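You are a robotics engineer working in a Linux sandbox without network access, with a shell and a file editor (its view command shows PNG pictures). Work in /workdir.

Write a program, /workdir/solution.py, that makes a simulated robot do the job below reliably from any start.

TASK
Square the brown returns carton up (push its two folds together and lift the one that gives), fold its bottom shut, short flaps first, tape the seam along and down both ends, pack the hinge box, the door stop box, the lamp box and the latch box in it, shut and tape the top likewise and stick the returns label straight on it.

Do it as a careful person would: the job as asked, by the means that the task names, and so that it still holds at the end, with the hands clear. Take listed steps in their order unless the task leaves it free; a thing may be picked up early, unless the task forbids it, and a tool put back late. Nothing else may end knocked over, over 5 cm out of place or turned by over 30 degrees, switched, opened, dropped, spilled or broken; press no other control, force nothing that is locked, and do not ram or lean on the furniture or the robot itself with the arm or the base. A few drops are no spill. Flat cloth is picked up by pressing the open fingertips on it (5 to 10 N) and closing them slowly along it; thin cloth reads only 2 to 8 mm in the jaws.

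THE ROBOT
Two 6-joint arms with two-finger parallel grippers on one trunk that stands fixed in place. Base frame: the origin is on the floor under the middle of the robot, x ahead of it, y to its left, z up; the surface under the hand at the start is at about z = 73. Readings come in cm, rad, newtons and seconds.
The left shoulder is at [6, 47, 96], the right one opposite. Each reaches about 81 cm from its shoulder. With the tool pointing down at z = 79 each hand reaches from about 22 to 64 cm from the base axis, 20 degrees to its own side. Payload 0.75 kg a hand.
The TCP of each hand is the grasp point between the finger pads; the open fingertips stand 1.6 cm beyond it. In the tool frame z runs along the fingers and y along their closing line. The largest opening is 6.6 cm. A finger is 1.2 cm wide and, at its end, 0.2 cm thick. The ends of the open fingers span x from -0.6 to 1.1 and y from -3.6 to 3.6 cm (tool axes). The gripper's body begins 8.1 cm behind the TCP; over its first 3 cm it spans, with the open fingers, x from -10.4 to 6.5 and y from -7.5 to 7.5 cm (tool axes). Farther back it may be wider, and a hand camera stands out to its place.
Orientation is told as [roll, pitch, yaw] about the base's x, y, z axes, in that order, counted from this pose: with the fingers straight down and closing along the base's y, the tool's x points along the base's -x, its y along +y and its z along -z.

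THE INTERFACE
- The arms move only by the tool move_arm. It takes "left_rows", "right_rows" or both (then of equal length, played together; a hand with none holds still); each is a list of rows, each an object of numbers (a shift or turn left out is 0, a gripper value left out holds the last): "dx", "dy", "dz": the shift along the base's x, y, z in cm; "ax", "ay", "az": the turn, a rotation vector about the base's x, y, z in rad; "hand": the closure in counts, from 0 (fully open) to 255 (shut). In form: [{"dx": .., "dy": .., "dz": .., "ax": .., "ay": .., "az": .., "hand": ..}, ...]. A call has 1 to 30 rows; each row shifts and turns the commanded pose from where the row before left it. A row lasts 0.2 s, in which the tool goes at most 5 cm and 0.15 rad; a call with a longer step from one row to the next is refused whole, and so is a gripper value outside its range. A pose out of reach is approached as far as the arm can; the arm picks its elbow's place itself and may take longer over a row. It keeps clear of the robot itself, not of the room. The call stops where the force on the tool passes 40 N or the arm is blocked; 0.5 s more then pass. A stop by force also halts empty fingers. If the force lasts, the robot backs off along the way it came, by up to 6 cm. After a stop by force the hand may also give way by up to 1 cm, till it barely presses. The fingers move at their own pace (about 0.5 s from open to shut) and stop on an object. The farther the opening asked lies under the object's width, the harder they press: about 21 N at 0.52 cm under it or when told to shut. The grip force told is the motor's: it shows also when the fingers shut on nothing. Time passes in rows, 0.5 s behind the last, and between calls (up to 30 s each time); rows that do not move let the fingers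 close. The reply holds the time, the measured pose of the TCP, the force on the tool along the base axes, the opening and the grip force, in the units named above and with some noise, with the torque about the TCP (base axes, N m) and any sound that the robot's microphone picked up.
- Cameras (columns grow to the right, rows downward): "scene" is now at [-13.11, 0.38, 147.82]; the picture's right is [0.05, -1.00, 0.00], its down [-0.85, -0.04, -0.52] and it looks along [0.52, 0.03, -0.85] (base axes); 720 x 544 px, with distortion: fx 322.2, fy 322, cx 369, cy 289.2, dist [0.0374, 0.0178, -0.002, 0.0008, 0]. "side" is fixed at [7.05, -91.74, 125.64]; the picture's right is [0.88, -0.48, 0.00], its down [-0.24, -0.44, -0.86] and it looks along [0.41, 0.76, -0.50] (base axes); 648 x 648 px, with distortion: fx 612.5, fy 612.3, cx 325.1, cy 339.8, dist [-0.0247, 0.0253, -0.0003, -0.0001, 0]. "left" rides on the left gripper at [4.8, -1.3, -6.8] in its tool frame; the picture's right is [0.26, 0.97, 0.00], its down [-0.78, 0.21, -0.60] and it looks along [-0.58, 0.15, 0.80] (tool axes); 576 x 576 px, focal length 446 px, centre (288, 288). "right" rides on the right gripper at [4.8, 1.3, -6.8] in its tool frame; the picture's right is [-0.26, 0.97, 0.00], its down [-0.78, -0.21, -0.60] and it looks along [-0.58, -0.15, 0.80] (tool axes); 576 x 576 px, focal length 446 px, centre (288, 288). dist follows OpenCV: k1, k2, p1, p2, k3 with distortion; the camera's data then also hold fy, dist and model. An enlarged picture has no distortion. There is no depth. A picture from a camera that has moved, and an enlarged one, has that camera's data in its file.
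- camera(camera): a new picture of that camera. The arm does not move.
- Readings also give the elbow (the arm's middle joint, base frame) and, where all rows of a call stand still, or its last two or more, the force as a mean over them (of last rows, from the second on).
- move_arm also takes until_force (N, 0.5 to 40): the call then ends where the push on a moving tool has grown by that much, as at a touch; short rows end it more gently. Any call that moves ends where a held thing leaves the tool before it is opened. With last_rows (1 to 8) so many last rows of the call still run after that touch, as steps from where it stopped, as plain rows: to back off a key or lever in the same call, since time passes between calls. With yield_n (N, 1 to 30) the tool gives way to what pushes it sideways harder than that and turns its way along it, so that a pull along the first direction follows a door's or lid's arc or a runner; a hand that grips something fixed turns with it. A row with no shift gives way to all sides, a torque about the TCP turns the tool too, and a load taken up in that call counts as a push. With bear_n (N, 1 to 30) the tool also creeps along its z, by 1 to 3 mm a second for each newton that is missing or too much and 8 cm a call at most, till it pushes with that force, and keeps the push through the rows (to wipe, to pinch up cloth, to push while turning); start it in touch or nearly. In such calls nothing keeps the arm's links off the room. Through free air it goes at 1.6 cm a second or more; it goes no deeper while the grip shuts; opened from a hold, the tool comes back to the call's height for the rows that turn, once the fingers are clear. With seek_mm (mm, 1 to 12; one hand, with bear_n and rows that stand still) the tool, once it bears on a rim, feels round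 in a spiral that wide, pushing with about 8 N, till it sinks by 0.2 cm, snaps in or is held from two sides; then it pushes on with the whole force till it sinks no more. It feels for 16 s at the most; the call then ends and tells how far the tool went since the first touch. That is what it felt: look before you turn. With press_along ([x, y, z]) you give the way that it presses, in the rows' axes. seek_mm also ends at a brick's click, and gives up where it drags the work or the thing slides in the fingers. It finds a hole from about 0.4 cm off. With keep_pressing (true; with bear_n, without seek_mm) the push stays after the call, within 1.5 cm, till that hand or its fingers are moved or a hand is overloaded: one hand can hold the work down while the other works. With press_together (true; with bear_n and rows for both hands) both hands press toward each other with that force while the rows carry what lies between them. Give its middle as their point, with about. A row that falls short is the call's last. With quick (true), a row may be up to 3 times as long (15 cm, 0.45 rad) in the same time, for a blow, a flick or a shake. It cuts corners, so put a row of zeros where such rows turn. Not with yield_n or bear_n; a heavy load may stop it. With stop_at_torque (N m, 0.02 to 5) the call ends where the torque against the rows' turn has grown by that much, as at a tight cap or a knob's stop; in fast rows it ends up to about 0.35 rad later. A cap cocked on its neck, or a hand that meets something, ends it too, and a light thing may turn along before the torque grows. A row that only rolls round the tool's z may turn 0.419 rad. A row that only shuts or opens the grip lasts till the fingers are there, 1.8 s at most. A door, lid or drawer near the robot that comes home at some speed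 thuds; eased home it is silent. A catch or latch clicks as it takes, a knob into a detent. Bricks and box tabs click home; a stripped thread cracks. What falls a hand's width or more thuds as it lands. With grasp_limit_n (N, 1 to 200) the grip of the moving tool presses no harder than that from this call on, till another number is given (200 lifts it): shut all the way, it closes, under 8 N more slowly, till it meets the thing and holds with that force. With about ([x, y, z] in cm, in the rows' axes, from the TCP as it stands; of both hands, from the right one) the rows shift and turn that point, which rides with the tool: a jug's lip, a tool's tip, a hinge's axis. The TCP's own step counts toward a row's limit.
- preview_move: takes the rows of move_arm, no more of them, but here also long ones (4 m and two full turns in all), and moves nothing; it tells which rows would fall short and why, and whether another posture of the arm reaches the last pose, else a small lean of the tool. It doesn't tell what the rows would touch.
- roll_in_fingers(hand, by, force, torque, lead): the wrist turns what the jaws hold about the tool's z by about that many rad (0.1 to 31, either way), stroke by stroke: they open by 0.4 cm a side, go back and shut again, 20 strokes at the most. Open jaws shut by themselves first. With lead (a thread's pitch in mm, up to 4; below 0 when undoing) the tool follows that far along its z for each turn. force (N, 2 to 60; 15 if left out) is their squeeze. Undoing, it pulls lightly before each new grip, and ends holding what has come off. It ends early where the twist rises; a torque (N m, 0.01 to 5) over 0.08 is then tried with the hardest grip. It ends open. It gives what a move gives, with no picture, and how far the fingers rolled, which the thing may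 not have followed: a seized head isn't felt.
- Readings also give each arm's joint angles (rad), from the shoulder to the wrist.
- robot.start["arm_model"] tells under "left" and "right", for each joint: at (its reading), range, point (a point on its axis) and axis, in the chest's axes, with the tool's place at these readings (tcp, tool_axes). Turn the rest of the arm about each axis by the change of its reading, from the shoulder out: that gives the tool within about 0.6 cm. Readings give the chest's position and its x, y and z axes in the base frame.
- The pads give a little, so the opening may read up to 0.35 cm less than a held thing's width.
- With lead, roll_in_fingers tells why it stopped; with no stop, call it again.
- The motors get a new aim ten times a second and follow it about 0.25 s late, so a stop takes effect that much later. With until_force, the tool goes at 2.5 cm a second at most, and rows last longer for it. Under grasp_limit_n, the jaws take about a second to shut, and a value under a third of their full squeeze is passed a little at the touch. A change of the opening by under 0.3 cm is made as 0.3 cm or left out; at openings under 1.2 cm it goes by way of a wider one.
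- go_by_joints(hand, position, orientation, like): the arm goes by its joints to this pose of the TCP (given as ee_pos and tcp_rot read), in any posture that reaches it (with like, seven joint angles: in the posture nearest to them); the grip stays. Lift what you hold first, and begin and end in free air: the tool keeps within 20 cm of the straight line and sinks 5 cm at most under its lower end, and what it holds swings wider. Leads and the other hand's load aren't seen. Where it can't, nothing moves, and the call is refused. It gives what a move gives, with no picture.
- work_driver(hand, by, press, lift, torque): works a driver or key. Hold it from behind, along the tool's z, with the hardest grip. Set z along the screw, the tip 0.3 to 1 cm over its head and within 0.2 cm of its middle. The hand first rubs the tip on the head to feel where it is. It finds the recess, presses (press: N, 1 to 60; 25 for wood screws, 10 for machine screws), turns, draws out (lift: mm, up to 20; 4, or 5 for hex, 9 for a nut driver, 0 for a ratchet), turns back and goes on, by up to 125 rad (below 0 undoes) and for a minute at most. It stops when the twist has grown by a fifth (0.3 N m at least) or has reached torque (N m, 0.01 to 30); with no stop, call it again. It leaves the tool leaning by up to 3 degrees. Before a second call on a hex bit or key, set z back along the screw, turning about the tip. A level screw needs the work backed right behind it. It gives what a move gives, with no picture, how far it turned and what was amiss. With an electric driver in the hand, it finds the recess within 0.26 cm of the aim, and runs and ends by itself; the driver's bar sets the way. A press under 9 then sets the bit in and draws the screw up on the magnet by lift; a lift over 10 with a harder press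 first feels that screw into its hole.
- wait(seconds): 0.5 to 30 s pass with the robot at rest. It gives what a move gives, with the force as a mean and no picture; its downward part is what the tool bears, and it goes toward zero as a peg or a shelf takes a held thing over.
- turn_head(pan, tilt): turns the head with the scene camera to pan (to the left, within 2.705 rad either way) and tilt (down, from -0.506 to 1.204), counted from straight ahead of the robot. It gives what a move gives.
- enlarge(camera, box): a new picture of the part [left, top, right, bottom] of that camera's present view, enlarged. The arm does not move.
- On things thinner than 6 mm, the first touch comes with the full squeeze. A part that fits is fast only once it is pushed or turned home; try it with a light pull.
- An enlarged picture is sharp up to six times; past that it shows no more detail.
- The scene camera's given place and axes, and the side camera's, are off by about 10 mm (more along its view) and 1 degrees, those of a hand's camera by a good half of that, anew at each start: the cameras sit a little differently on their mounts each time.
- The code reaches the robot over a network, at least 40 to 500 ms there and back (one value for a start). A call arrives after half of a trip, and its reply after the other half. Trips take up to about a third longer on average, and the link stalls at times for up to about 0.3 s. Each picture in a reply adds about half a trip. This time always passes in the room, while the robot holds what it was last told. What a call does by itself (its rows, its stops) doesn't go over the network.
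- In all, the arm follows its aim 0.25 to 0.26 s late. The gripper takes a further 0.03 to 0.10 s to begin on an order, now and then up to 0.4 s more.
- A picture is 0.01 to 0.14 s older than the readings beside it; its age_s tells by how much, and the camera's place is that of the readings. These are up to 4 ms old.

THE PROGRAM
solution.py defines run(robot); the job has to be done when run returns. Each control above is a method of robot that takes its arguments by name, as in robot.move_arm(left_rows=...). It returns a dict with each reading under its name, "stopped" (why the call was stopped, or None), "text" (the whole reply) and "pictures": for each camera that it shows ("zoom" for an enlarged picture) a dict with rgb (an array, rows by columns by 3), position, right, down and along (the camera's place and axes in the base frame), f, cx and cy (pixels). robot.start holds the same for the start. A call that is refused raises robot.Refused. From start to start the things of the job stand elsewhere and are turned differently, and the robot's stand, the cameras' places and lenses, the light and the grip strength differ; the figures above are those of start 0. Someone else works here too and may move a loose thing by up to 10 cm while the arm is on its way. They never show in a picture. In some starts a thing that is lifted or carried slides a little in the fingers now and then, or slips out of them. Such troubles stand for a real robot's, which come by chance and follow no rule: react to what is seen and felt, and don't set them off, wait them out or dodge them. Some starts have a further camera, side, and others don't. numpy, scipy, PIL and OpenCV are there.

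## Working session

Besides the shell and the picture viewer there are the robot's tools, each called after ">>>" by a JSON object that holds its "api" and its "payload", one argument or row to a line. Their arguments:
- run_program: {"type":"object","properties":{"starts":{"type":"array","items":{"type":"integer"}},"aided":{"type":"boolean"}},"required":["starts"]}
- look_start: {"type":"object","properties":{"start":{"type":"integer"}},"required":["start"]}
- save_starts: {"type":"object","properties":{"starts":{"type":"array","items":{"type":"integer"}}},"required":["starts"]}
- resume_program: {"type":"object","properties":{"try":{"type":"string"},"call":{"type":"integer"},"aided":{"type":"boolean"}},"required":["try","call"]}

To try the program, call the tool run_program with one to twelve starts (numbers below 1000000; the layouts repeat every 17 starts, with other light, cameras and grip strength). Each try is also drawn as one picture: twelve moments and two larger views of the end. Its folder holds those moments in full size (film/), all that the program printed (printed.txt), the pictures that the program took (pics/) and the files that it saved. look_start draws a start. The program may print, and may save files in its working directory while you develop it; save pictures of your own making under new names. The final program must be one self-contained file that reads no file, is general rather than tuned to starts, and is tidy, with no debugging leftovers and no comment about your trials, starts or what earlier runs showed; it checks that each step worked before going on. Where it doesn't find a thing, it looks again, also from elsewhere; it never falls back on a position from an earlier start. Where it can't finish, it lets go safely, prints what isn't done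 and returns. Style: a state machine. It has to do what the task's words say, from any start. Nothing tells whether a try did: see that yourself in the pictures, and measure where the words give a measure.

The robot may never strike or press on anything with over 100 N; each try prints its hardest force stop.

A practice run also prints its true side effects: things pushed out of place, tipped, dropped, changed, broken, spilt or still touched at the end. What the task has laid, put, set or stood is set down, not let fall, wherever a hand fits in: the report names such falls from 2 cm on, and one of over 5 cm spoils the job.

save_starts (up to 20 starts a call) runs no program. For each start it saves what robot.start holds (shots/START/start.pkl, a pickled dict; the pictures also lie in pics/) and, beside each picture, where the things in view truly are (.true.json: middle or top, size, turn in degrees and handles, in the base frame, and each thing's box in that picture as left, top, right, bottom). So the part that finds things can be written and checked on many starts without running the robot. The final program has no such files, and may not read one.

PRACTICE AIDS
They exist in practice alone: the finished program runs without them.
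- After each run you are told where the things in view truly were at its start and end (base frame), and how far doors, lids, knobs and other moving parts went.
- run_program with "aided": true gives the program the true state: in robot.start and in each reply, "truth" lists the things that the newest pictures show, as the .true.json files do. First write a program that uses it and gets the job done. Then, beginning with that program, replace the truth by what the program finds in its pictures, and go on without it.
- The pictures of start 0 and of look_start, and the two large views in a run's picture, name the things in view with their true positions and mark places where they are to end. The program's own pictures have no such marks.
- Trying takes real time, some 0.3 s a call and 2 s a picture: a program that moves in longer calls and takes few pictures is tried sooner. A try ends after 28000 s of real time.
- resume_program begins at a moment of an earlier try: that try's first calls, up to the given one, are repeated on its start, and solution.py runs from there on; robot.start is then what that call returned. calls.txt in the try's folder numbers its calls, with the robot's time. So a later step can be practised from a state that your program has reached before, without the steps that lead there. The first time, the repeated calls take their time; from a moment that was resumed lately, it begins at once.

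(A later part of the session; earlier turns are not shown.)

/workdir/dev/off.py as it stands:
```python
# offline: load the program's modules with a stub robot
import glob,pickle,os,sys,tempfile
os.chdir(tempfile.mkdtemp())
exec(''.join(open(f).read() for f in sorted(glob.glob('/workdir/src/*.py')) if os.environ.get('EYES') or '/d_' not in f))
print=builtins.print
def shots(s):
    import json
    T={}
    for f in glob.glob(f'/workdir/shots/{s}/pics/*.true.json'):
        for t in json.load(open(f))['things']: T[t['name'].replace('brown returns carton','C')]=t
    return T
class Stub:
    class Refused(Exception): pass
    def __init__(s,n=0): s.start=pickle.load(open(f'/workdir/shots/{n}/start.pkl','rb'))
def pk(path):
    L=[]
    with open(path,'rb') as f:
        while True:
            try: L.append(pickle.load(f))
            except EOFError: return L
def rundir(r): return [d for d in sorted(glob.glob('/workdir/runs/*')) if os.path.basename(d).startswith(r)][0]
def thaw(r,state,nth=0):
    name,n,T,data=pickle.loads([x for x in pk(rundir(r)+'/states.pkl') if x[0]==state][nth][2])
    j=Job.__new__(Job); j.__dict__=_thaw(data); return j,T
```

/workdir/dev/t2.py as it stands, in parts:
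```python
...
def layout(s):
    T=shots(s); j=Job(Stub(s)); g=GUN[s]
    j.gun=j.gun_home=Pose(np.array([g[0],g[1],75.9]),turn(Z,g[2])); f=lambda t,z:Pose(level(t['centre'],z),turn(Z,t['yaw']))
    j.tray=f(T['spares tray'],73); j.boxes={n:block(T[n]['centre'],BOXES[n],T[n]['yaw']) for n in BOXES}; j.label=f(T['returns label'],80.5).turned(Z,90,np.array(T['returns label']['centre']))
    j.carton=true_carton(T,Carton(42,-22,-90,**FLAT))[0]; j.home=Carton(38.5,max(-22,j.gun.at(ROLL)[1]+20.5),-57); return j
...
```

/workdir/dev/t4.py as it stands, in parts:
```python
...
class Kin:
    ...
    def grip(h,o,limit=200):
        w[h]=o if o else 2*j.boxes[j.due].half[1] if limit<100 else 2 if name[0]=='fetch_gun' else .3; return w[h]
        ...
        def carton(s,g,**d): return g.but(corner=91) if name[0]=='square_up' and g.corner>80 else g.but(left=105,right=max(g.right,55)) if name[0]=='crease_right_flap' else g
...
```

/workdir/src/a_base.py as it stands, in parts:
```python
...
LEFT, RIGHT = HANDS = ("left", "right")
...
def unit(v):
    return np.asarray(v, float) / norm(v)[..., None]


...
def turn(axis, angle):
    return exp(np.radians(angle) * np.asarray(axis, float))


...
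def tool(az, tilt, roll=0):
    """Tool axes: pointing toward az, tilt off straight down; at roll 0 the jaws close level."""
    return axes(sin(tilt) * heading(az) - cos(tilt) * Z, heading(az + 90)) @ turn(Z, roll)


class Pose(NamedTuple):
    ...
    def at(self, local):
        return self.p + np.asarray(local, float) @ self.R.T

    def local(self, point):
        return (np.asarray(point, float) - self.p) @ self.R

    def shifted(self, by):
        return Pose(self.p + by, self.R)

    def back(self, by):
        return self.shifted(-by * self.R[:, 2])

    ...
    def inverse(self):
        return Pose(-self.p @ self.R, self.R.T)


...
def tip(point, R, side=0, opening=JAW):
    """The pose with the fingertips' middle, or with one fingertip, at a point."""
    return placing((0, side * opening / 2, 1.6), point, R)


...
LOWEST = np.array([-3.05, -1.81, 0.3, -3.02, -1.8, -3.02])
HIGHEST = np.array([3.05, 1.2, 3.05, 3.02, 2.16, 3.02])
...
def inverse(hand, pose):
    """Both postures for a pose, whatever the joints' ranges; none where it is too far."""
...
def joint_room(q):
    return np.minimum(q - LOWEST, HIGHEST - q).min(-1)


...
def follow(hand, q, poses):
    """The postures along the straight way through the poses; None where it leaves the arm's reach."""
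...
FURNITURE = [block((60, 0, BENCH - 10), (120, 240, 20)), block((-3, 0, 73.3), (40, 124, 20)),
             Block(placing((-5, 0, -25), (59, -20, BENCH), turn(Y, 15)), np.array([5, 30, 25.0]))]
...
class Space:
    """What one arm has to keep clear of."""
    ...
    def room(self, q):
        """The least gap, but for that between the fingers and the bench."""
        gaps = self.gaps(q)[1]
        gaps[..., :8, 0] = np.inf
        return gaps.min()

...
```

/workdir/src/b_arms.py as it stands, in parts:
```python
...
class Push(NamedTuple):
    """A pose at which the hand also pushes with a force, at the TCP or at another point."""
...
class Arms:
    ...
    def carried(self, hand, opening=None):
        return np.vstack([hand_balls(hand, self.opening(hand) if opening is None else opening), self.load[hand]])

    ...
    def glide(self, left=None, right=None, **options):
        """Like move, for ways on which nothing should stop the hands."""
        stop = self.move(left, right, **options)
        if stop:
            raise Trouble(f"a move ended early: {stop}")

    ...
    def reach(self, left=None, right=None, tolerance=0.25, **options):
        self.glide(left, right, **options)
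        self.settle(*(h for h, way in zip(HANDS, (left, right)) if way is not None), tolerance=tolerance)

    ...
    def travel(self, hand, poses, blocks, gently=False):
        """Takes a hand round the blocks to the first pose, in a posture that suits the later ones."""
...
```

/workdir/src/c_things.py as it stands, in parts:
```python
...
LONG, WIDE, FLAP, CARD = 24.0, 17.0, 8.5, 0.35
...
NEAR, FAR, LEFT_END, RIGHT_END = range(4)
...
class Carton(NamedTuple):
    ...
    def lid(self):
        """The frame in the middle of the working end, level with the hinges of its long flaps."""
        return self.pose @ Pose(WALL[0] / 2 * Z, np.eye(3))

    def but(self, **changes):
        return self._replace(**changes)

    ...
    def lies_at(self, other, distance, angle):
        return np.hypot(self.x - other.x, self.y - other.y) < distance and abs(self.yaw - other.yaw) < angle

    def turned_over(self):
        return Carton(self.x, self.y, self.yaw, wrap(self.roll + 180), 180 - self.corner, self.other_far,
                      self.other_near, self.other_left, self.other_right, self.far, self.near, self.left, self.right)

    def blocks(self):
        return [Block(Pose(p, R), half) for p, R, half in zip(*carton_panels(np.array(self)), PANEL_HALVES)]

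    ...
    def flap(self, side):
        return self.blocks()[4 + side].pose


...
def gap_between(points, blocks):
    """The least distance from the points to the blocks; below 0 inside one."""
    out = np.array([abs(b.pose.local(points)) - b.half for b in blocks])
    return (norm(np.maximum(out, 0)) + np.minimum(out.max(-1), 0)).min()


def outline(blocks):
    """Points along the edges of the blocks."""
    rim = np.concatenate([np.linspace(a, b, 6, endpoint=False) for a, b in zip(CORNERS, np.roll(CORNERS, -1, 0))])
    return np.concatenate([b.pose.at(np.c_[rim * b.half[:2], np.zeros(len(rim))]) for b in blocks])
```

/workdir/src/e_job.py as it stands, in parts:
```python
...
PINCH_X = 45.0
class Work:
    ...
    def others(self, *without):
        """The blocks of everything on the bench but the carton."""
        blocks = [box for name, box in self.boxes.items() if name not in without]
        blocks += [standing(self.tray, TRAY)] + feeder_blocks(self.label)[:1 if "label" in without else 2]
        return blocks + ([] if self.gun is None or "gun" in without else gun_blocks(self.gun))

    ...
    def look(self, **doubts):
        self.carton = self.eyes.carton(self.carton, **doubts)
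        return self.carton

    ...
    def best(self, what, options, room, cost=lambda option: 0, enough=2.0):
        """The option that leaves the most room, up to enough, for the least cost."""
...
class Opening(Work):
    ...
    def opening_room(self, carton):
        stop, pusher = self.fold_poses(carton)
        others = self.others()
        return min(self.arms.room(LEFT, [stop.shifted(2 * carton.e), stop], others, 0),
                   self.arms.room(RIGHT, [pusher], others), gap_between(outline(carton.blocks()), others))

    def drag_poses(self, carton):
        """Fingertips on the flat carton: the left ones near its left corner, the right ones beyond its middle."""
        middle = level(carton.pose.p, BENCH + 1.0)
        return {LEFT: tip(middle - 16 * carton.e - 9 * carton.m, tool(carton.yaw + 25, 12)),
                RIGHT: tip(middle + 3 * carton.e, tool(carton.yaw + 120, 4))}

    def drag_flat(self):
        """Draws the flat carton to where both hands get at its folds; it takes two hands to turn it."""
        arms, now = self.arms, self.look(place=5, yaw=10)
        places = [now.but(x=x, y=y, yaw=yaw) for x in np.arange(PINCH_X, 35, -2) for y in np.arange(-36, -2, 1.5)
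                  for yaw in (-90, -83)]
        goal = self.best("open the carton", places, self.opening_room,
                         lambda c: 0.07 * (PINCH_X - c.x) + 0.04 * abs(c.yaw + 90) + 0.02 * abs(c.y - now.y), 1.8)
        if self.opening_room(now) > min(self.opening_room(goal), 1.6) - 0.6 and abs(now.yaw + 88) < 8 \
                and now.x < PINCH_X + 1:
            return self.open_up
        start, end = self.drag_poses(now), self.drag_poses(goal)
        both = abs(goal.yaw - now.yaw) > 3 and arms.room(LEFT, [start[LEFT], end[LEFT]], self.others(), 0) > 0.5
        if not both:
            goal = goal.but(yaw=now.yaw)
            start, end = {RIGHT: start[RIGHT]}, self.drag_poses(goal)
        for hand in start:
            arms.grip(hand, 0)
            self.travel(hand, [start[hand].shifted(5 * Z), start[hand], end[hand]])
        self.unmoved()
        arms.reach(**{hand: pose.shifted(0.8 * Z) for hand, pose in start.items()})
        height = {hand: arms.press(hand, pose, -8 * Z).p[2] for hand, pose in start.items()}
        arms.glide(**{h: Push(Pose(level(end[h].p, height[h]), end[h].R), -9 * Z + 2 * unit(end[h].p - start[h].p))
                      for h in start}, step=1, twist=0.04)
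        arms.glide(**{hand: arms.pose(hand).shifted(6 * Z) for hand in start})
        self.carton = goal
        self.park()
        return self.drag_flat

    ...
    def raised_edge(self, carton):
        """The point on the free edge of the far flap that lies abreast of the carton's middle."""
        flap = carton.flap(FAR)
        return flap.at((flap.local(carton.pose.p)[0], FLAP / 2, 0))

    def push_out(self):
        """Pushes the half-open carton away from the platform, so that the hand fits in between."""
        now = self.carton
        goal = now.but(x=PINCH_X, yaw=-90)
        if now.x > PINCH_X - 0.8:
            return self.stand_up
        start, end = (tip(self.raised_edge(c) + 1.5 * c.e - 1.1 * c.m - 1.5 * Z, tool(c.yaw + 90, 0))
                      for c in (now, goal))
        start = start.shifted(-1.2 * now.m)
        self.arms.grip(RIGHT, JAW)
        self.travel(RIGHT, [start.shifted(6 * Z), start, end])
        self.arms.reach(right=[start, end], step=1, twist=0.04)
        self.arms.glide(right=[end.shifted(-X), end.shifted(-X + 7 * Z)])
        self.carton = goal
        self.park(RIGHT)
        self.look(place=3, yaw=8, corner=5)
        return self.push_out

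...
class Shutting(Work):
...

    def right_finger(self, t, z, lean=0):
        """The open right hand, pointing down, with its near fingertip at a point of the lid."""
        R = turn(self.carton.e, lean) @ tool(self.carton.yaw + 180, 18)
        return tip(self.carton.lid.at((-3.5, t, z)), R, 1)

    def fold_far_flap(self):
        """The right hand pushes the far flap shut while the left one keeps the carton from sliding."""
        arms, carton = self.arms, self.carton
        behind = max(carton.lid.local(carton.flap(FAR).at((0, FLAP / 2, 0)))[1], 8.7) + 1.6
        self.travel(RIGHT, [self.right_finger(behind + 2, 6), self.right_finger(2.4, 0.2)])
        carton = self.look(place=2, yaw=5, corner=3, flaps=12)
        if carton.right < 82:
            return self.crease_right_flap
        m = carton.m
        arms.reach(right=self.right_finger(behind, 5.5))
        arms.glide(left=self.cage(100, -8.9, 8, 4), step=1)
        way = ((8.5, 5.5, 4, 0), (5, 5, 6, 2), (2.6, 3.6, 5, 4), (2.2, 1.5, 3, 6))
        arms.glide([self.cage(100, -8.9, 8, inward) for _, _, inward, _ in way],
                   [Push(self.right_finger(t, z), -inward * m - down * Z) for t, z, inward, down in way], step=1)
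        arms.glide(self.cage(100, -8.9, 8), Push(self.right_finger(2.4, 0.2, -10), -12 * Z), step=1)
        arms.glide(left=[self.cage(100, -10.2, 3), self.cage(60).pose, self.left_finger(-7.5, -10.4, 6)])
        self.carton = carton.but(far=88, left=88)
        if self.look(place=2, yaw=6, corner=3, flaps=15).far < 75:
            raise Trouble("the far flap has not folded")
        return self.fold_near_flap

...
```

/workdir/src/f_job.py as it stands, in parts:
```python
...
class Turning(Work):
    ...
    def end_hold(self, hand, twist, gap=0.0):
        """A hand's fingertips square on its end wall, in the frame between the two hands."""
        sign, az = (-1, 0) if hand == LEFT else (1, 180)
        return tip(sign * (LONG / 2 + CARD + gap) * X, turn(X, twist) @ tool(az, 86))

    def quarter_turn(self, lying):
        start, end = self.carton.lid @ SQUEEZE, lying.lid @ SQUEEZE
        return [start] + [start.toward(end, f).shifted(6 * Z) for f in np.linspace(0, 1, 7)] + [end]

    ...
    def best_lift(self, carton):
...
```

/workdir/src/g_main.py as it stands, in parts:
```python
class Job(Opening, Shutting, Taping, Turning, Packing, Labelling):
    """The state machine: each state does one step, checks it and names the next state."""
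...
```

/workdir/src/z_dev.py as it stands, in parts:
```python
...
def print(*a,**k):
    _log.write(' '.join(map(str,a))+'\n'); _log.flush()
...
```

```bash
cd /workdir; cat > /tmp/t.py <<'E'
exec(open('/workdir/dev/t2.py').read().split("if __name__")[0])
def pinch_room(j,c,skew):
    edge,m=j.raised_edge(c),c.m
    R=turn(Z,skew)@tool(c.yaw+90,40,-90)
    under=[tip(edge+a*m+u*Z,R,-np.sign(R[2,1])) for a,u in((-1.2,6),(-1.2,-1.1),(1.8,-3.3),(2.5,1.6))]
    return j.arms.room(RIGHT,under,j.others())
for s in range(17):
    j=layout(s); now=j.carton; o=[]
    for yaw in(now.yaw,-90):
        places=[now.but(x=x,y=y,yaw=yaw) for x in np.arange(47,35,-2) for y in np.arange(-38,-2,1.5)]
        try:
            g=j.best('',places,j.opening_room,lambda c:0.07*abs(45-c.x)+0.02*abs(c.y-now.y),1.8)
            o.append('(%.0f,%.0f,%.0f) %.1f pinch '%(*g[:3],j.opening_room(g))+' '.join('%.1f'%pinch_room(j,g.but(corner=15,x=x),k) for x in(g.x,45,47) for k in(0,))+' Lreach %.1f'%j.arms.room(LEFT,[j.drag_poses(now)[LEFT]],j.others(),0))
        except Trouble: o.append('none')
    print(s,'(%.0f,%.0f,%.0f) %.1f'%(*now[:3],j.opening_room(now)),' || '.join(o))
E
python3 /tmp/t.py; grep -a -B1 -A3 "drag_flat" runs/070_start7/log.txt | head -0
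```

```text
0 (40,-30,-77) 0.1 (39,-29,-77) 0.7 pinch -2.0 2.5 4.5 Lreach -99.0 || (37,-29,-90) 0.7 pinch -2.7 2.3 4.3 Lreach -99.0
1 (37,-22,-93) -0.8 (39,-28,-93) 1.4 pinch -2.2 2.3 4.3 Lreach 3.7 || (41,-24,-90) 1.1 pinch -1.5 2.3 4.3 Lreach 3.7
2 (37,-18,-93) -0.3 (41,-20,-93) 0.6 pinch -1.5 2.3 4.3 Lreach 3.3 || (37,-22,-90) 1.4 pinch -2.7 2.3 4.3 Lreach 3.3
3 (47,-30,-90) -99.0 (37,-30,-90) 2.0 pinch -2.7 2.3 4.3 Lreach -99.0 || (37,-30,-90) 2.0 pinch -2.7 2.3 4.3 Lreach -99.0
4 (44,-22,-106) -2.5 (37,-26,-106) 1.2 pinch -2.7 2.8 4.8 Lreach 1.6 || (41,-26,-90) 2.6 pinch -1.5 2.3 4.3 Lreach 1.6
5 (47,-30,-90) -1.4 (43,-26,-90) 2.2 pinch 0.3 2.3 4.3 Lreach -99.0 || (43,-26,-90) 2.2 pinch 0.3 2.3 4.3 Lreach -99.0
6 (44,-21,-89) -0.3 (43,-23,-89) 0.7 pinch 0.3 2.3 4.3 Lreach 2.9 || (43,-23,-90) 0.7 pinch 0.3 2.3 4.3 Lreach 2.9
7 (47,-33,-78) -99.0 (41,-30,-78) 1.9 pinch -1.5 2.4 4.2 Lreach -99.0 || (37,-30,-90) 1.7 pinch -2.7 2.3 4.3 Lreach -99.0
8 (39,-14,-84) -2.8 (45,-10,-84) 0.4 pinch 2.2 2.2 4.2 Lreach 2.4 || (45,-8,-90) 1.0 pinch 2.3 2.3 4.3 Lreach 2.4
9 (43,-21,-91) 0.4 (47,-18,-91) 0.8 pinch 4.3 2.3 4.3 Lreach 3.0 || (47,-20,-90) 0.9 pinch 4.3 2.3 4.3 Lreach 3.0
10 (45,-21,-96) 0.2 (45,-23,-96) 1.6 pinch 2.3 2.3 4.3 Lreach 2.2 || (47,-22,-90) 1.1 pinch 4.3 2.3 4.3 Lreach 2.2
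11 (45,-34,-65) -1.4 (43,-29,-65) 1.4 pinch 1.7 3.3 4.1 Lreach -99.0 || (39,-30,-90) 1.5 pinch -2.2 2.3 4.3 Lreach -99.0
12 (45,-26,-96) 0.8 (43,-26,-96) 1.3 pinch 0.3 2.3 4.3 Lreach -0.2 || (45,-26,-90) 1.1 pinch 2.3 2.3 4.3 Lreach -0.2
13 (47,-24,-107) -99.0 (39,-20,-107) 1.9 pinch -1.6 3.0 5.0 Lreach -99.0 || (37,-23,-90) 2.5 pinch -2.7 2.3 4.3 Lreach -99.0
14 (42,-20,-90) 1.2 (47,-23,-90) 1.5 pinch 4.3 2.3 4.3 Lreach 3.5 || (47,-23,-90) 1.5 pinch 4.3 2.3 4.3 Lreach 3.5
15 (45,-23,-90) 1.8 (45,-24,-90) 2.2 pinch 2.3 2.3 4.3 Lreach 1.4 || (45,-24,-90) 2.2 pinch 2.3 2.3 4.3 Lreach 1.4
16 (46,-20,-77) -2.0 (45,-14,-77) 2.2 pinch 2.5 2.5 4.5 Lreach 2.7 || (45,-16,-90) 2.6 pinch 2.3 2.3 4.3 Lreach 2.7
```

```bash
cd /workdir; cat > dev/sub.py <<'E'
def sub(f,a,b,n=1):
    f='/workdir/src/'+f+'.py' if '/' not in f else f
    s=open(f).read(); assert a in s,(f,a); open(f,'w').write(s.replace(a,b) if n==0 else s.replace(a,b,n))
def cut(f,a,b,new):
    "replace from the start of a up to the start of b"
    f='/workdir/src/'+f+'.py' if '/' not in f else f
    s=open(f).read(); i=s.index(a); j=s.index(b,i+1) if b else len(s); open(f,'w').write(s[:i]+new+s[j:])
E
python3 - <<'E'
exec(open('/workdir/dev/sub.py').read())
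cut('e_job','        places = [now.but(x=x, y=y, yaw=yaw) for x in np.arange(PINCH_X','        for hand in start:','''        start, others = self.drag_poses(now), self.others()

        def room(place):
            left = [start[LEFT], self.drag_poses(place)[LEFT]]
            return min(self.opening_room(place), np.inf if place.yaw == now.yaw else arms.room(LEFT, left, others, 0))

        places = [now.but(x=x, y=y, yaw=yaw) for x in np.arange(PINCH_X, 35, -2) for y in np.arange(-36, -2, 1.5)
                  for yaw in (now.yaw, -90)[:1 + (abs(now.yaw + 90) > 4)]]
        goal = self.best("open the carton", places, room,
                         lambda c: 0.07 * (PINCH_X - c.x) + 0.02 * abs(c.yaw + 90) + 0.02 * abs(c.y - now.y), 1.8)
        if room(now) > min(room(goal), 1.6) - 0.5 or now.lies_at(goal, 0.7, 3):
            return self.open_up
        end = self.drag_poses(goal)
        if goal.yaw == now.yaw:
            del start[LEFT]
''')
sub('e_job',"-9 * Z + 2 * unit(end[h].p - start[h].p))","-9 * Z)")
sub('e_job',"        goal = now.but(x=PINCH_X, yaw=-90)\n","        goal = now.but(x=PINCH_X, y=now.y + (PINCH_X - now.x) * now.m[1])\n")
sub('e_job',"self.arms.glide(right=[end.shifted(-X), end.shifted(-X + 7 * Z)])","self.arms.glide(right=[end.shifted(-now.m), end.shifted(-now.m + 7 * Z)])")
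cut('e_job','    def right_finger(','    def fold_far_flap','''    def right_finger(self, t, z, lean=0):
        """The shut right fingers at a point of the lid; they lean so as to reach beyond the far flap."""
        return tip(self.carton.lid.at((-3.5, t, z)), turn(self.carton.e, lean) @ tool(self.carton.yaw + 180, 15))

''')
cut('e_job','        behind = max(carton.lid','        carton = self.look(place=2, yaw=5, corner=3, flaps=12)','''        behind = max(carton.lid.local(carton.flap(FAR).at((0, FLAP / 2, 0)))[1], 8.7) + 2.6
        arms.grip(RIGHT, 0)
        self.travel(RIGHT, [self.right_finger(behind + 1.5, 6.3, 16), self.right_finger(2.4, 0.2)])
''')
sub('e_job',"arms.reach(right=self.right_finger(behind, 5.5))","arms.reach(right=self.right_finger(behind, 5.5, 14))")
sub('e_job',"Push(self.right_finger(t, z), -inward * m - down * Z) for t, z, inward, down in way], step=1)","Push(self.right_finger(t, z, t - 2), -inward * m - down * Z) for t, z, inward, down in way], step=1)")
sub('e_job',"self.right_finger(2.4, 0.2, -10)","self.right_finger(2.4, 0.2)")
E
export OMP_NUM_THREADS=1; (V=1 timeout 500 python3 dev/t4.py 14 11 & V=1 timeout 500 python3 dev/t4.py 8 0; wait) 2>&1 | cut -c1-2500
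```

```text
8 13s drag_flat 2.2 l ball13 obst1/15 1s | drag_flat 99.0  0s | open_up 1.2 l ball18 obst8/15 0s | push_out 99.0  0s | stand_up 2.6 r ball17 obst1/15 0s | pinch_far_flap 99.0  0s | square_up 5.9 l ball8 obst1/15 0s | fold_short_flaps 7.0 l ball18 obst1/15 0s | crease_right_flap 9.0 r ball0 obst0/15 0s | fold_far_flap 2.0 l ball19 obst14/15 0s | fold_near_flap -1.1 l ball19 obst14/15 0s | fetch_gun 0.1 r ball28 obst2/10 0s | tape_right_end 5.6 r ball26 obst2/10 0s | tape_left_end 2.2 r ball26 obst9/10 1s | return_gun -0.1 r ball29 obst2/10 1s | lay_on_side FAILS: the right arm has no posture for [ 45. -35.  86.] | lay_on_side 99.0  9s
14 19s drag_flat 99.0  0s | open_up 1.6 l ball13 obst6/15 0s | push_out 3.2 r ball18 obst1/15 0s | push_out 99.0  0s | stand_up 2.2 r ball12 obst1/15 0s | pinch_far_flap 99.0  0s | square_up 6.1 l ball8 obst1/15 0s | fold_short_flaps 7.0 l ball18 obst1/15 0s | crease_right_flap 9.0 r ball0 obst0/15 0s | fold_far_flap 2.0 l ball19 obst14/15 0s | fold_near_flap -1.2 l ball19 obst14/15 0s | fetch_gun 2.6 r ball19 obst1/10 0s | tape_right_end 4.9 r ball29 obst2/10 0s | tape_left_end 1.0 r ball26 obst9/10 0s | return_gun 1.6 r ball19 obst1/10 0s | lay_on_side -1.0 r ball13 obst12/15 11s | set_upright 2.9 r ball12 obst1/15 1s | pack 99.0  0s | hand_over -0.5 l ball24 obst6/14 1s | pack 99.0  0s | stow 3.8 r ball3 obst3/14 1s | pack 99.0  0s | hand_over 0.2 l ball24 obst5/13 0s | pack 99.0  0s | stow 5.5 r ball13 obst1/13 1s | pack 99.0  0s | hand_over 1.3 l ball24 obst4/12 0s | pack 99.0  0s | stow 5.4 r ball24 obst4/12 0s | pack 99.0  0s | hand_over 0.6 l ball24 obst3/11 0s | pack 99.0  0s | stow 4.6 r ball24 obst3/11 1s | pack 99.0  0s | fold_short_flaps 1.9 l ball13 obst1/11 0s | crease_right_flap 8.0 r ball19 obst2/11 0s | fold_far_flap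 1.9 l ball19 obst10/11 0s | fold_near_flap -1.1 l ball19 obst10/11 0s | fetch_gun 2.6 r ball19 obst1/6 0s | tape_right_end 3.3 r ball26 obst2/6 0s | tape_left_end 0.7 r ball26 obst5/6 0s | return_gun 1.6 r ball19 obst1/6 0s | peel_label 1.0 l ball4 obst4/11 0s | lay_label 2.9 l ball3 obst10/11 0s | press_label 9.0 r ball0 obst0/11 0s
11 15s drag_flat 8.1 r ball18 obst0/15 1s | drag_flat 99.0  1s | open_up 1.7 l ball19 obst1/15 0s | push_out 5.6 r ball18 obst1/15 0s | push_out 99.0  0s | stand_up 3.6 r ball12 obst1/15 0s | pinch_far_flap 99.0  0s | square_up 6.1 l ball8 obst1/15 0s | fold_short_flaps 7.0 l ball18 obst1/15 0s | crease_right_flap 9.0 r ball0 obst0/15 0s | fold_far_flap 2.0 l ball19 obst14/15 0s | fold_near_flap -1.2 l ball19 obst14/15 0s | fetch_gun 4.3 r ball19 obst0/10 0s | tape_right_end 4.7 r ball29 obst2/10 0s | tape_left_end 1.0 r ball26 obst9/10 0s | return_gun 3.1 r ball29 obst2/10 0s | lay_on_side -0.1 l ball13 obst1/15 11s | set_upright 3.7 r ball12 obst1/15 0s | pack 99.0  0s | hand_over FAILS: there is no room to set the hinge box down | hand_over 99.0  0s
```

```bash
cd /workdir; python3 - <<'E'
exec(open('/workdir/dev/sub.py').read())
sub('e_job',"self.carton.lid.at((-3.5, t, z)), turn(self.carton.e, lean) @ tool(self.carton.yaw + 180, 15))","self.carton.lid.at((-1.5, t, z)), turn(self.carton.e, lean) @ tool(self.carton.yaw + 180, 17))")
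E
cat > /tmp/t.py <<'E'
exec(open('/workdir/dev/t2.py').read().split("if __name__")[0])
for s in (14,8,11):
 for hy in(-54,-60,-66):
  j=layout(s); j.carton=j.home.but(near=90,far=90,left=90,right=90,yaw=hy); bl=j.others()
  lying=j.carton.but(x=45,yaw=-75,roll=-90); way=j.quarter_turn(lying)
  print(s,hy,'lift %.1f'%j.best_lift(lying.turned_over())[0])
  for h in HANDS:
    o=[]
    for tw in range(-90,270,30):
        poses=[way[0]@j.end_hold(h,tw,3)]+[f@j.end_hold(h,tw) for f in way]; poses.append(poses[-1].back(3))
        sp=Space(h,j.arms.carried(h,4),FURNITURE+bl); ws=[follow(h,q,poses[1:]) for q in inverse(h,poses[0])]; ws=[w for w in ws if w is not None]
        if not ws: o.append('--'); continue
        w=max(ws,key=lambda w:joint_room(w).min()); jr=np.minimum(w-LOWEST,HIGHEST-w)
        o.append('%d:%.1f/%.2fq%d'%(tw,sp.room(w),jr.min(),jr.min(0).argmin()+1))
    print('  ',h[0],' '.join(o))
E
python3 /tmp/t.py
```

```text
14 -54 lift 2.1
   l -90:-1.5/-0.47q6 -60:-0.9/0.01q6 -30:-0.6/0.22q2 0:-0.4/0.24q2 30:-2.7/0.26q2 60:-2.9/0.28q2 90:-1.5/0.29q2 120:-5.9/0.27q2 150:-5.2/0.05q6 180:-3.1/-0.55q4 210:-2.9/-0.55q4 240:-2.3/-0.58q4
   r -90:-2.2/-0.01q5 -60:-0.4/0.01q5 -30:-2.1/0.05q5 0:-2.0/0.08q5 30:0.5/-0.01q6 60:1.4/-0.25q5 90:1.2/-0.27q5 120:-1.2/-0.30q5 150:-3.4/0.03q5 180:-0.4/-0.00q5 210:-1.5/-0.02q5 240:-4.4/-0.03q5
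14 -60 lift 2.1
   l -90:-1.3/-0.47q6 -60:-0.6/0.01q6 -30:-0.1/0.22q2 0:-0.1/0.24q2 30:-0.8/0.26q2 60:-1.1/0.28q2 90:-1.5/0.29q2 120:-5.9/0.29q2 150:-3.2/0.20q6 180:-3.1/-0.55q4 210:-2.8/-0.55q4 240:-2.1/-0.58q4
   r -90:-2.2/0.08q5 -60:-0.4/0.11q5 -30:-2.1/0.13q5 0:-2.0/0.17q2 30:0.5/-0.07q6 60:0.1/-0.16q5 90:-0.3/-0.18q5 120:-1.2/-0.21q5 150:-4.4/0.12q5 180:-1.6/0.09q5 210:-1.5/0.07q5 240:-4.4/0.07q5
14 -66 lift 2.1
   l -90:-0.9/-0.05q4 -60:-0.3/0.01q6 -30:1.0/0.22q2 0:0.9/0.24q2 30:0.5/0.26q2 60:-0.3/0.28q2 90:-1.1/0.29q2 120:-4.2/0.29q2 150:-1.4/0.28q2 180:-0.8/-0.55q4 210:-0.1/-0.11q4 240:0.4/-0.07q4
   r -90:-2.2/0.16q5 -60:-0.4/0.15q2 -30:-2.1/0.15q2 0:-2.0/0.17q2 30:0.5/-0.12q5 60:0.3/-0.08q5 90:0.0/-0.10q5 120:-0.3/-0.13q5 150:-3.0/0.19q6 180:-3.4/0.17q5 210:-1.5/0.16q5 240:-4.4/0.16q5
8 -54 lift 1.7
   l -90:-1.5/-0.45q6 -60:-0.9/0.03q6 -30:-0.6/0.27q2 0:-0.4/0.29q2 30:-2.7/0.31q2 60:-2.9/0.33q2 90:-1.5/0.34q2 120:-5.9/0.33q2 150:-5.2/0.11q6 180:-3.1/-0.58q4 210:-2.9/-0.58q4 240:-2.3/-0.61q4
   r -90:-4.3/0.03q5 -60:-4.5/0.06q5 -30:-2.1/0.10q5 0:-2.0/0.13q5 30:-0.7/0.01q6 60:-0.4/-0.21q5 90:-1.0/-0.22q5 120:-1.5/-0.25q5 150:-3.9/0.07q5 180:-5.4/0.04q5 210:-4.9/0.02q5 240:-3.3/0.02q5
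8 -60 lift 1.7
   l -90:-1.3/-0.45q6 -60:-0.6/0.03q6 -30:-0.1/0.27q2 0:-0.1/0.29q2 30:-0.8/0.31q2 60:-1.1/0.33q2 90:-1.5/0.34q2 120:-5.9/0.34q2 150:-3.2/0.24q6 180:-3.1/-0.58q4 210:-2.8/-0.58q4 240:-2.1/-0.61q4
   r -90:-4.3/0.13q5 -60:-4.5/0.15q5 -30:-2.1/0.17q2 0:-2.0/0.18q2 30:-0.7/-0.06q6 60:-0.3/-0.12q5 90:-1.0/-0.13q5 120:-1.5/-0.16q5 150:-2.8/0.16q5 180:-4.7/0.13q5 210:-4.9/0.11q5 240:-3.3/0.11q5
8 -66 lift 1.7
   l -90:-0.9/-0.02q4 -60:0.4/0.03q6 -30:1.3/0.27q2 0:0.9/0.29q2 30:0.5/0.31q2 60:-0.3/0.33q2 90:-1.1/0.34q2 120:-4.2/0.34q2 150:-1.4/0.33q2 180:-0.8/-0.58q4 210:-0.1/-0.08q4 240:0.4/-0.04q4
   r -90:-4.3/0.17q2 -60:-4.5/0.16q2 -30:-2.1/0.17q2 0:-2.0/0.18q2 30:-0.7/-0.07q5 60:-0.3/-0.03q5 90:-0.8/-0.05q5 120:-1.3/-0.08q5 150:-2.3/0.19q6 180:-4.6/0.22q5 210:-4.6/0.20q5 240:-3.3/0.20q2
11 -54 lift 2.1
   l -90:-4.3/-0.47q6 -60:-2.1/0.01q6 -30:-3.4/0.22q2 0:-0.4/0.24q2 30:-2.7/0.26q2 60:-2.9/0.28q2 90:-1.5/0.29q2 120:-5.9/0.27q2 150:-5.2/0.05q6 180:-3.1/-0.55q4 210:-2.9/-0.55q4 240:-2.3/-0.58q4
   r -90:-1.2/-0.01q5 -60:0.2/0.01q5 -30:-2.1/0.05q5 0:-2.0/0.08q5 30:0.5/-0.01q6 60:2.9/-0.25q5 90:3.5/-0.27q5 120:3.6/-0.30q5 150:0.9/0.03q5 180:-0.4/-0.00q5 210:0.4/-0.02q5 240:-1.4/-0.03q5
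11 -60 lift 2.1
   l -90:-4.3/-0.47q6 -60:-2.1/0.01q6 -30:-3.4/0.22q2 0:-0.1/0.24q2 30:-0.8/0.26q2 60:-1.1/0.28q2 90:-1.5/0.29q2 120:-5.9/0.29q2 150:-3.2/0.20q6 180:-3.1/-0.55q4 210:-2.8/-0.55q4 240:-2.1/-0.58q4
   r -90:-0.9/0.08q5 -60:0.4/0.11q5 -30:-2.1/0.13q5 0:-2.0/0.17q2 30:0.5/-0.07q6 60:2.9/-0.16q5 90:3.5/-0.18q5 120:3.5/-0.21q5 150:0.9/0.12q5 180:-0.4/0.09q5 210:0.9/0.07q5 240:0.4/0.07q5
11 -66 lift 2.1
   l -90:-4.3/-0.05q4 -60:-2.1/0.01q6 -30:-3.4/0.22q2 0:0.9/0.24q2 30:-0.7/0.26q2 60:-0.3/0.28q2 90:-1.1/0.29q2 120:-4.2/0.29q2 150:-1.4/0.28q2 180:-1.5/-0.55q4 210:-4.2/-0.11q4 240:-2.1/-0.07q4
   r -90:-0.9/0.16q5 -60:0.4/0.15q2 -30:-2.1/0.15q2 0:-2.0/0.17q2 30:0.5/-0.12q5 60:2.9/-0.08q5 90:3.3/-0.10q5 120:2.5/-0.13q5 150:0.9/0.19q6 180:-0.4/0.17q5 210:0.9/0.16q5 240:0.4/0.16q5
```

```bash
cd /workdir; cat > /tmp/t.py <<'E'
exec(open('/workdir/dev/t2.py').read().split("if __name__")[0])
SQUEEZE=Pose(np.array([0,-4.5,-5.3]),np.eye(3))
def eh(s,hand,twist,gap=0.0):
    sign, az = (-1, 0) if hand == LEFT else (1, 180)
    return tip(sign * (LONG / 2 + CARD + gap) * X, turn(X, twist) @ tool(az, 84))
Job.end_hold=eh
for s in map(int,sys.argv[1:]):
  j=layout(s); bl=j.others()
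  for x,dy,yaw in((41,0,-68),(43,2,-75),(43,-2,-75),(43,2,-85),(43,-2,-85),(43,2,-95)):
    j.carton=j.home.but(near=90,far=90,left=90,right=90,yaw=yaw,x=x,y=j.home.y+dy)
    lying=j.carton.but(x=45,roll=-90); way=j.quarter_turn(lying); o=[]
    for h in HANDS:
      r=[]
      for tw in (-60,-30,0,30,60,90,120):
        poses=[way[0]@j.end_hold(h,tw,3)]+[f@j.end_hold(h,tw) for f in way]; poses.append(poses[-1].back(3))
        r.append('%.1f'%j.arms.room(h,poses,bl,4))
      o.append(h[0]+' '+' '.join(r))
    rim=way[0].local(outline(j.carton.blocks()))
    print(s,(x,dy,yaw),'lift %.1f gap %.1f'%(j.best_lift(lying.turned_over())[0],gap_between(np.concatenate([f.at(rim) for f in way[1:]]),bl+FURNITURE[1:])),' | '.join(o))
E
export OMP_NUM_THREADS=1; python3 /tmp/t.py 14 8 11 > /tmp/o1 & python3 /tmp/t.py 0 16 6 > /tmp/o2; wait; cat /tmp/o1 /tmp/o2
```

```text
14 (41, 0, -68) lift 2.2 gap 4.6 l 0.6 1.8 3.4 2.8 1.8 -0.3 -2.1 | r -3.3 -5.7 -5.6 -3.0 -2.5 -1.8 -1.5
14 (43, 2, -75) lift 2.1 gap 5.0 l -1.4 -0.9 2.6 3.8 4.1 2.2 2.6 | r -0.3 -2.9 -2.9 -1.3 -0.7 -0.1 -0.3
14 (43, -2, -75) lift 2.1 gap 5.0 l 1.0 1.7 2.5 2.9 3.3 2.2 2.6 | r -0.3 -2.9 -2.9 -1.5 -1.5 -0.8 -0.9
14 (43, 2, -85) lift 2.1 gap 6.7 l -1.5 -2.0 2.3 2.1 2.5 3.4 3.0 | r 0.2 1.3 1.4 0.4 1.0 1.6 1.0
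14 (43, -2, -85) lift 2.1 gap 6.7 l 1.0 1.1 1.3 1.7 2.2 2.5 2.7 | r -2.6 -0.9 -0.0 -0.3 0.3 0.6 0.2
14 (43, 2, -95) lift 2.3 gap 6.7 l -1.3 -0.6 0.5 0.9 1.4 1.9 0.9 | r -2.3 -0.1 1.4 1.7 2.5 2.5 1.9
8 (41, 0, -68) lift 1.7 gap 1.2 l 1.0 2.5 3.4 2.8 1.8 -0.3 -2.1 | r -3.3 -5.7 -5.6 -3.0 -1.8 -1.2 -0.9
8 (43, 2, -75) lift 1.7 gap 3.8 l 1.0 3.6 3.9 4.3 4.7 2.2 2.4 | r -4.7 -2.9 -2.9 -0.8 -0.1 -0.1 -0.8
8 (43, -2, -75) lift 1.7 gap 0.0 l 1.0 2.9 3.2 3.6 3.9 2.2 2.6 | r -2.9 -2.9 -2.9 -1.5 -0.8 -0.2 -0.8
8 (43, 2, -85) lift 1.7 gap 4.5 l 1.0 2.6 2.9 3.3 3.7 3.4 2.4 | r -4.7 -0.9 -0.3 0.5 1.6 -0.1 -0.8
8 (43, -2, -85) lift 1.7 gap 0.5 l 1.0 1.8 2.1 2.5 2.9 3.3 3.0 | r -2.8 -0.8 -0.3 0.3 0.9 0.3 -0.5
8 (43, 2, -95) lift 1.7 gap 4.5 l -0.2 0.7 1.3 1.7 2.2 2.6 2.9 | r -4.4 -1.0 -0.1 0.7 2.6 1.7 0.9
11 (41, 0, -68) lift 2.2 gap 4.6 l -2.2 -2.7 2.1 1.5 1.8 -0.3 -2.1 | r -3.3 -5.7 -5.6 -3.0 -2.5 -1.8 -1.5
11 (43, 2, -75) lift 2.1 gap 4.1 l -2.4 -2.7 -0.7 -0.2 0.0 -0.7 -0.4 | r -0.3 -2.9 -2.9 -1.3 -0.7 -0.1 -0.3
11 (43, -2, -75) lift 2.1 gap 5.0 l -2.0 -2.8 0.7 0.4 1.0 1.5 1.7 | r -0.3 -2.9 -2.9 -1.5 -1.5 -0.8 -0.9
11 (43, 2, -85) lift 2.1 gap 5.3 l -5.9 -2.8 -2.0 -1.3 0.8 0.7 -1.3 | r 1.0 1.5 1.5 0.4 1.0 1.6 1.0
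11 (43, -2, -85) lift 2.1 gap 6.7 l -5.0 -2.8 -2.0 -1.3 0.8 1.5 -1.1 | r 1.0 1.6 1.6 -0.3 0.3 0.9 0.4
11 (43, 2, -95) lift 2.3 gap 5.9 l -6.5 -2.8 -2.0 -1.3 0.7 -0.4 -1.2 | r 1.0 2.9 1.9 1.8 2.5 2.5 1.9
0 (41, 0, -68) lift 2.2 gap 3.3 l -2.8 -1.8 1.7 1.3 1.8 -0.3 -2.1 | r -3.3 -5.7 -5.6 -3.0 -2.5 -1.8 -1.5
0 (43, 2, -75) lift 2.1 gap 1.6 l -1.9 -2.5 0.2 0.5 1.2 1.1 0.4 | r -0.3 -2.9 -2.9 -1.3 -0.7 -0.1 -0.3
0 (43, -2, -75) lift 2.1 gap 5.0 l -2.2 -2.7 0.4 0.3 1.0 2.2 1.9 | r -0.3 -2.9 -2.9 -1.5 -1.5 -0.8 -0.9
0 (43, 2, -85) lift 2.1 gap 1.8 l -4.7 -2.7 -1.9 -1.2 0.8 1.0 -0.3 | r 1.0 1.5 1.5 0.4 1.0 1.6 1.0
0 (43, -2, -85) lift 2.1 gap 5.8 l -5.4 -2.8 -2.0 -1.3 0.8 1.5 0.1 | r 0.7 1.3 1.6 -0.3 0.3 0.9 0.4
0 (43, 2, -95) lift 2.3 gap 2.9 l -6.3 -2.8 -2.0 -1.3 0.7 -0.1 -0.7 | r 1.0 2.6 1.9 1.8 2.5 2.5 1.9
16 (41, 0, -68) lift 2.2 gap 4.6 l 1.0 3.1 3.4 2.8 1.8 -0.3 -2.1 | r -4.6 -5.7 -5.6 -3.0 -2.5 -1.8 -1.5
16 (43, 2, -75) lift 2.1 gap 5.0 l 1.0 3.1 3.4 3.8 4.1 2.2 2.6 | r -4.6 -2.9 -2.9 -1.3 -0.7 -0.1 -0.3
16 (43, -2, -75) lift 2.1 gap 5.0 l 1.0 2.2 2.5 2.9 3.3 2.2 2.6 | r -4.4 -2.9 -2.9 -1.5 -1.5 -0.8 -0.9
16 (43, 2, -85) lift 2.1 gap 6.7 l 1.0 2.0 2.3 2.7 3.1 3.4 3.6 | r -2.8 -0.8 1.0 0.4 1.0 1.5 1.0
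16 (43, -2, -85) lift 2.1 gap 5.0 l 1.0 1.1 1.3 1.7 2.2 2.5 2.7 | r -2.3 -0.7 1.0 -0.3 0.3 0.9 0.3
16 (43, 2, -95) lift 2.3 gap 6.7 l 0.3 0.2 0.5 0.9 1.4 1.9 2.2 | r -3.5 -0.3 1.5 1.8 2.5 2.5 1.9
6 (41, 0, -68) lift 2.2 gap 4.6 l -1.6 1.0 2.1 2.6 1.8 -0.3 -2.1 | r -3.3 -5.7 -5.6 -3.0 -2.5 -1.8 -1.5
6 (43, 2, -75) lift 2.1 gap 5.0 l -2.8 0.6 1.4 2.6 3.7 1.4 0.8 | r -3.4 -2.9 -2.9 -1.3 -0.7 -0.1 -0.3
6 (43, -2, -75) lift 2.1 gap 5.0 l -2.3 1.3 2.5 2.9 3.3 2.2 2.6 | r -4.6 -2.9 -2.9 -1.5 -1.5 -0.8 -0.9
6 (43, 2, -85) lift 2.1 gap 6.7 l -0.3 -0.3 1.7 2.6 1.8 1.1 0.4 | r -4.6 -0.8 -0.0 0.4 1.0 1.6 1.0
6 (43, -2, -85) lift 2.1 gap 6.7 l -0.2 1.1 1.3 1.7 2.2 2.5 2.6 | r -4.6 -0.8 -0.1 -0.3 0.3 0.9 0.4
6 (43, 2, -95) lift 2.3 gap 6.7 l 0.0 -1.7 0.5 0.9 1.4 1.2 0.6 | r -2.1 -0.8 1.8 1.8 2.5 2.5 1.9
```

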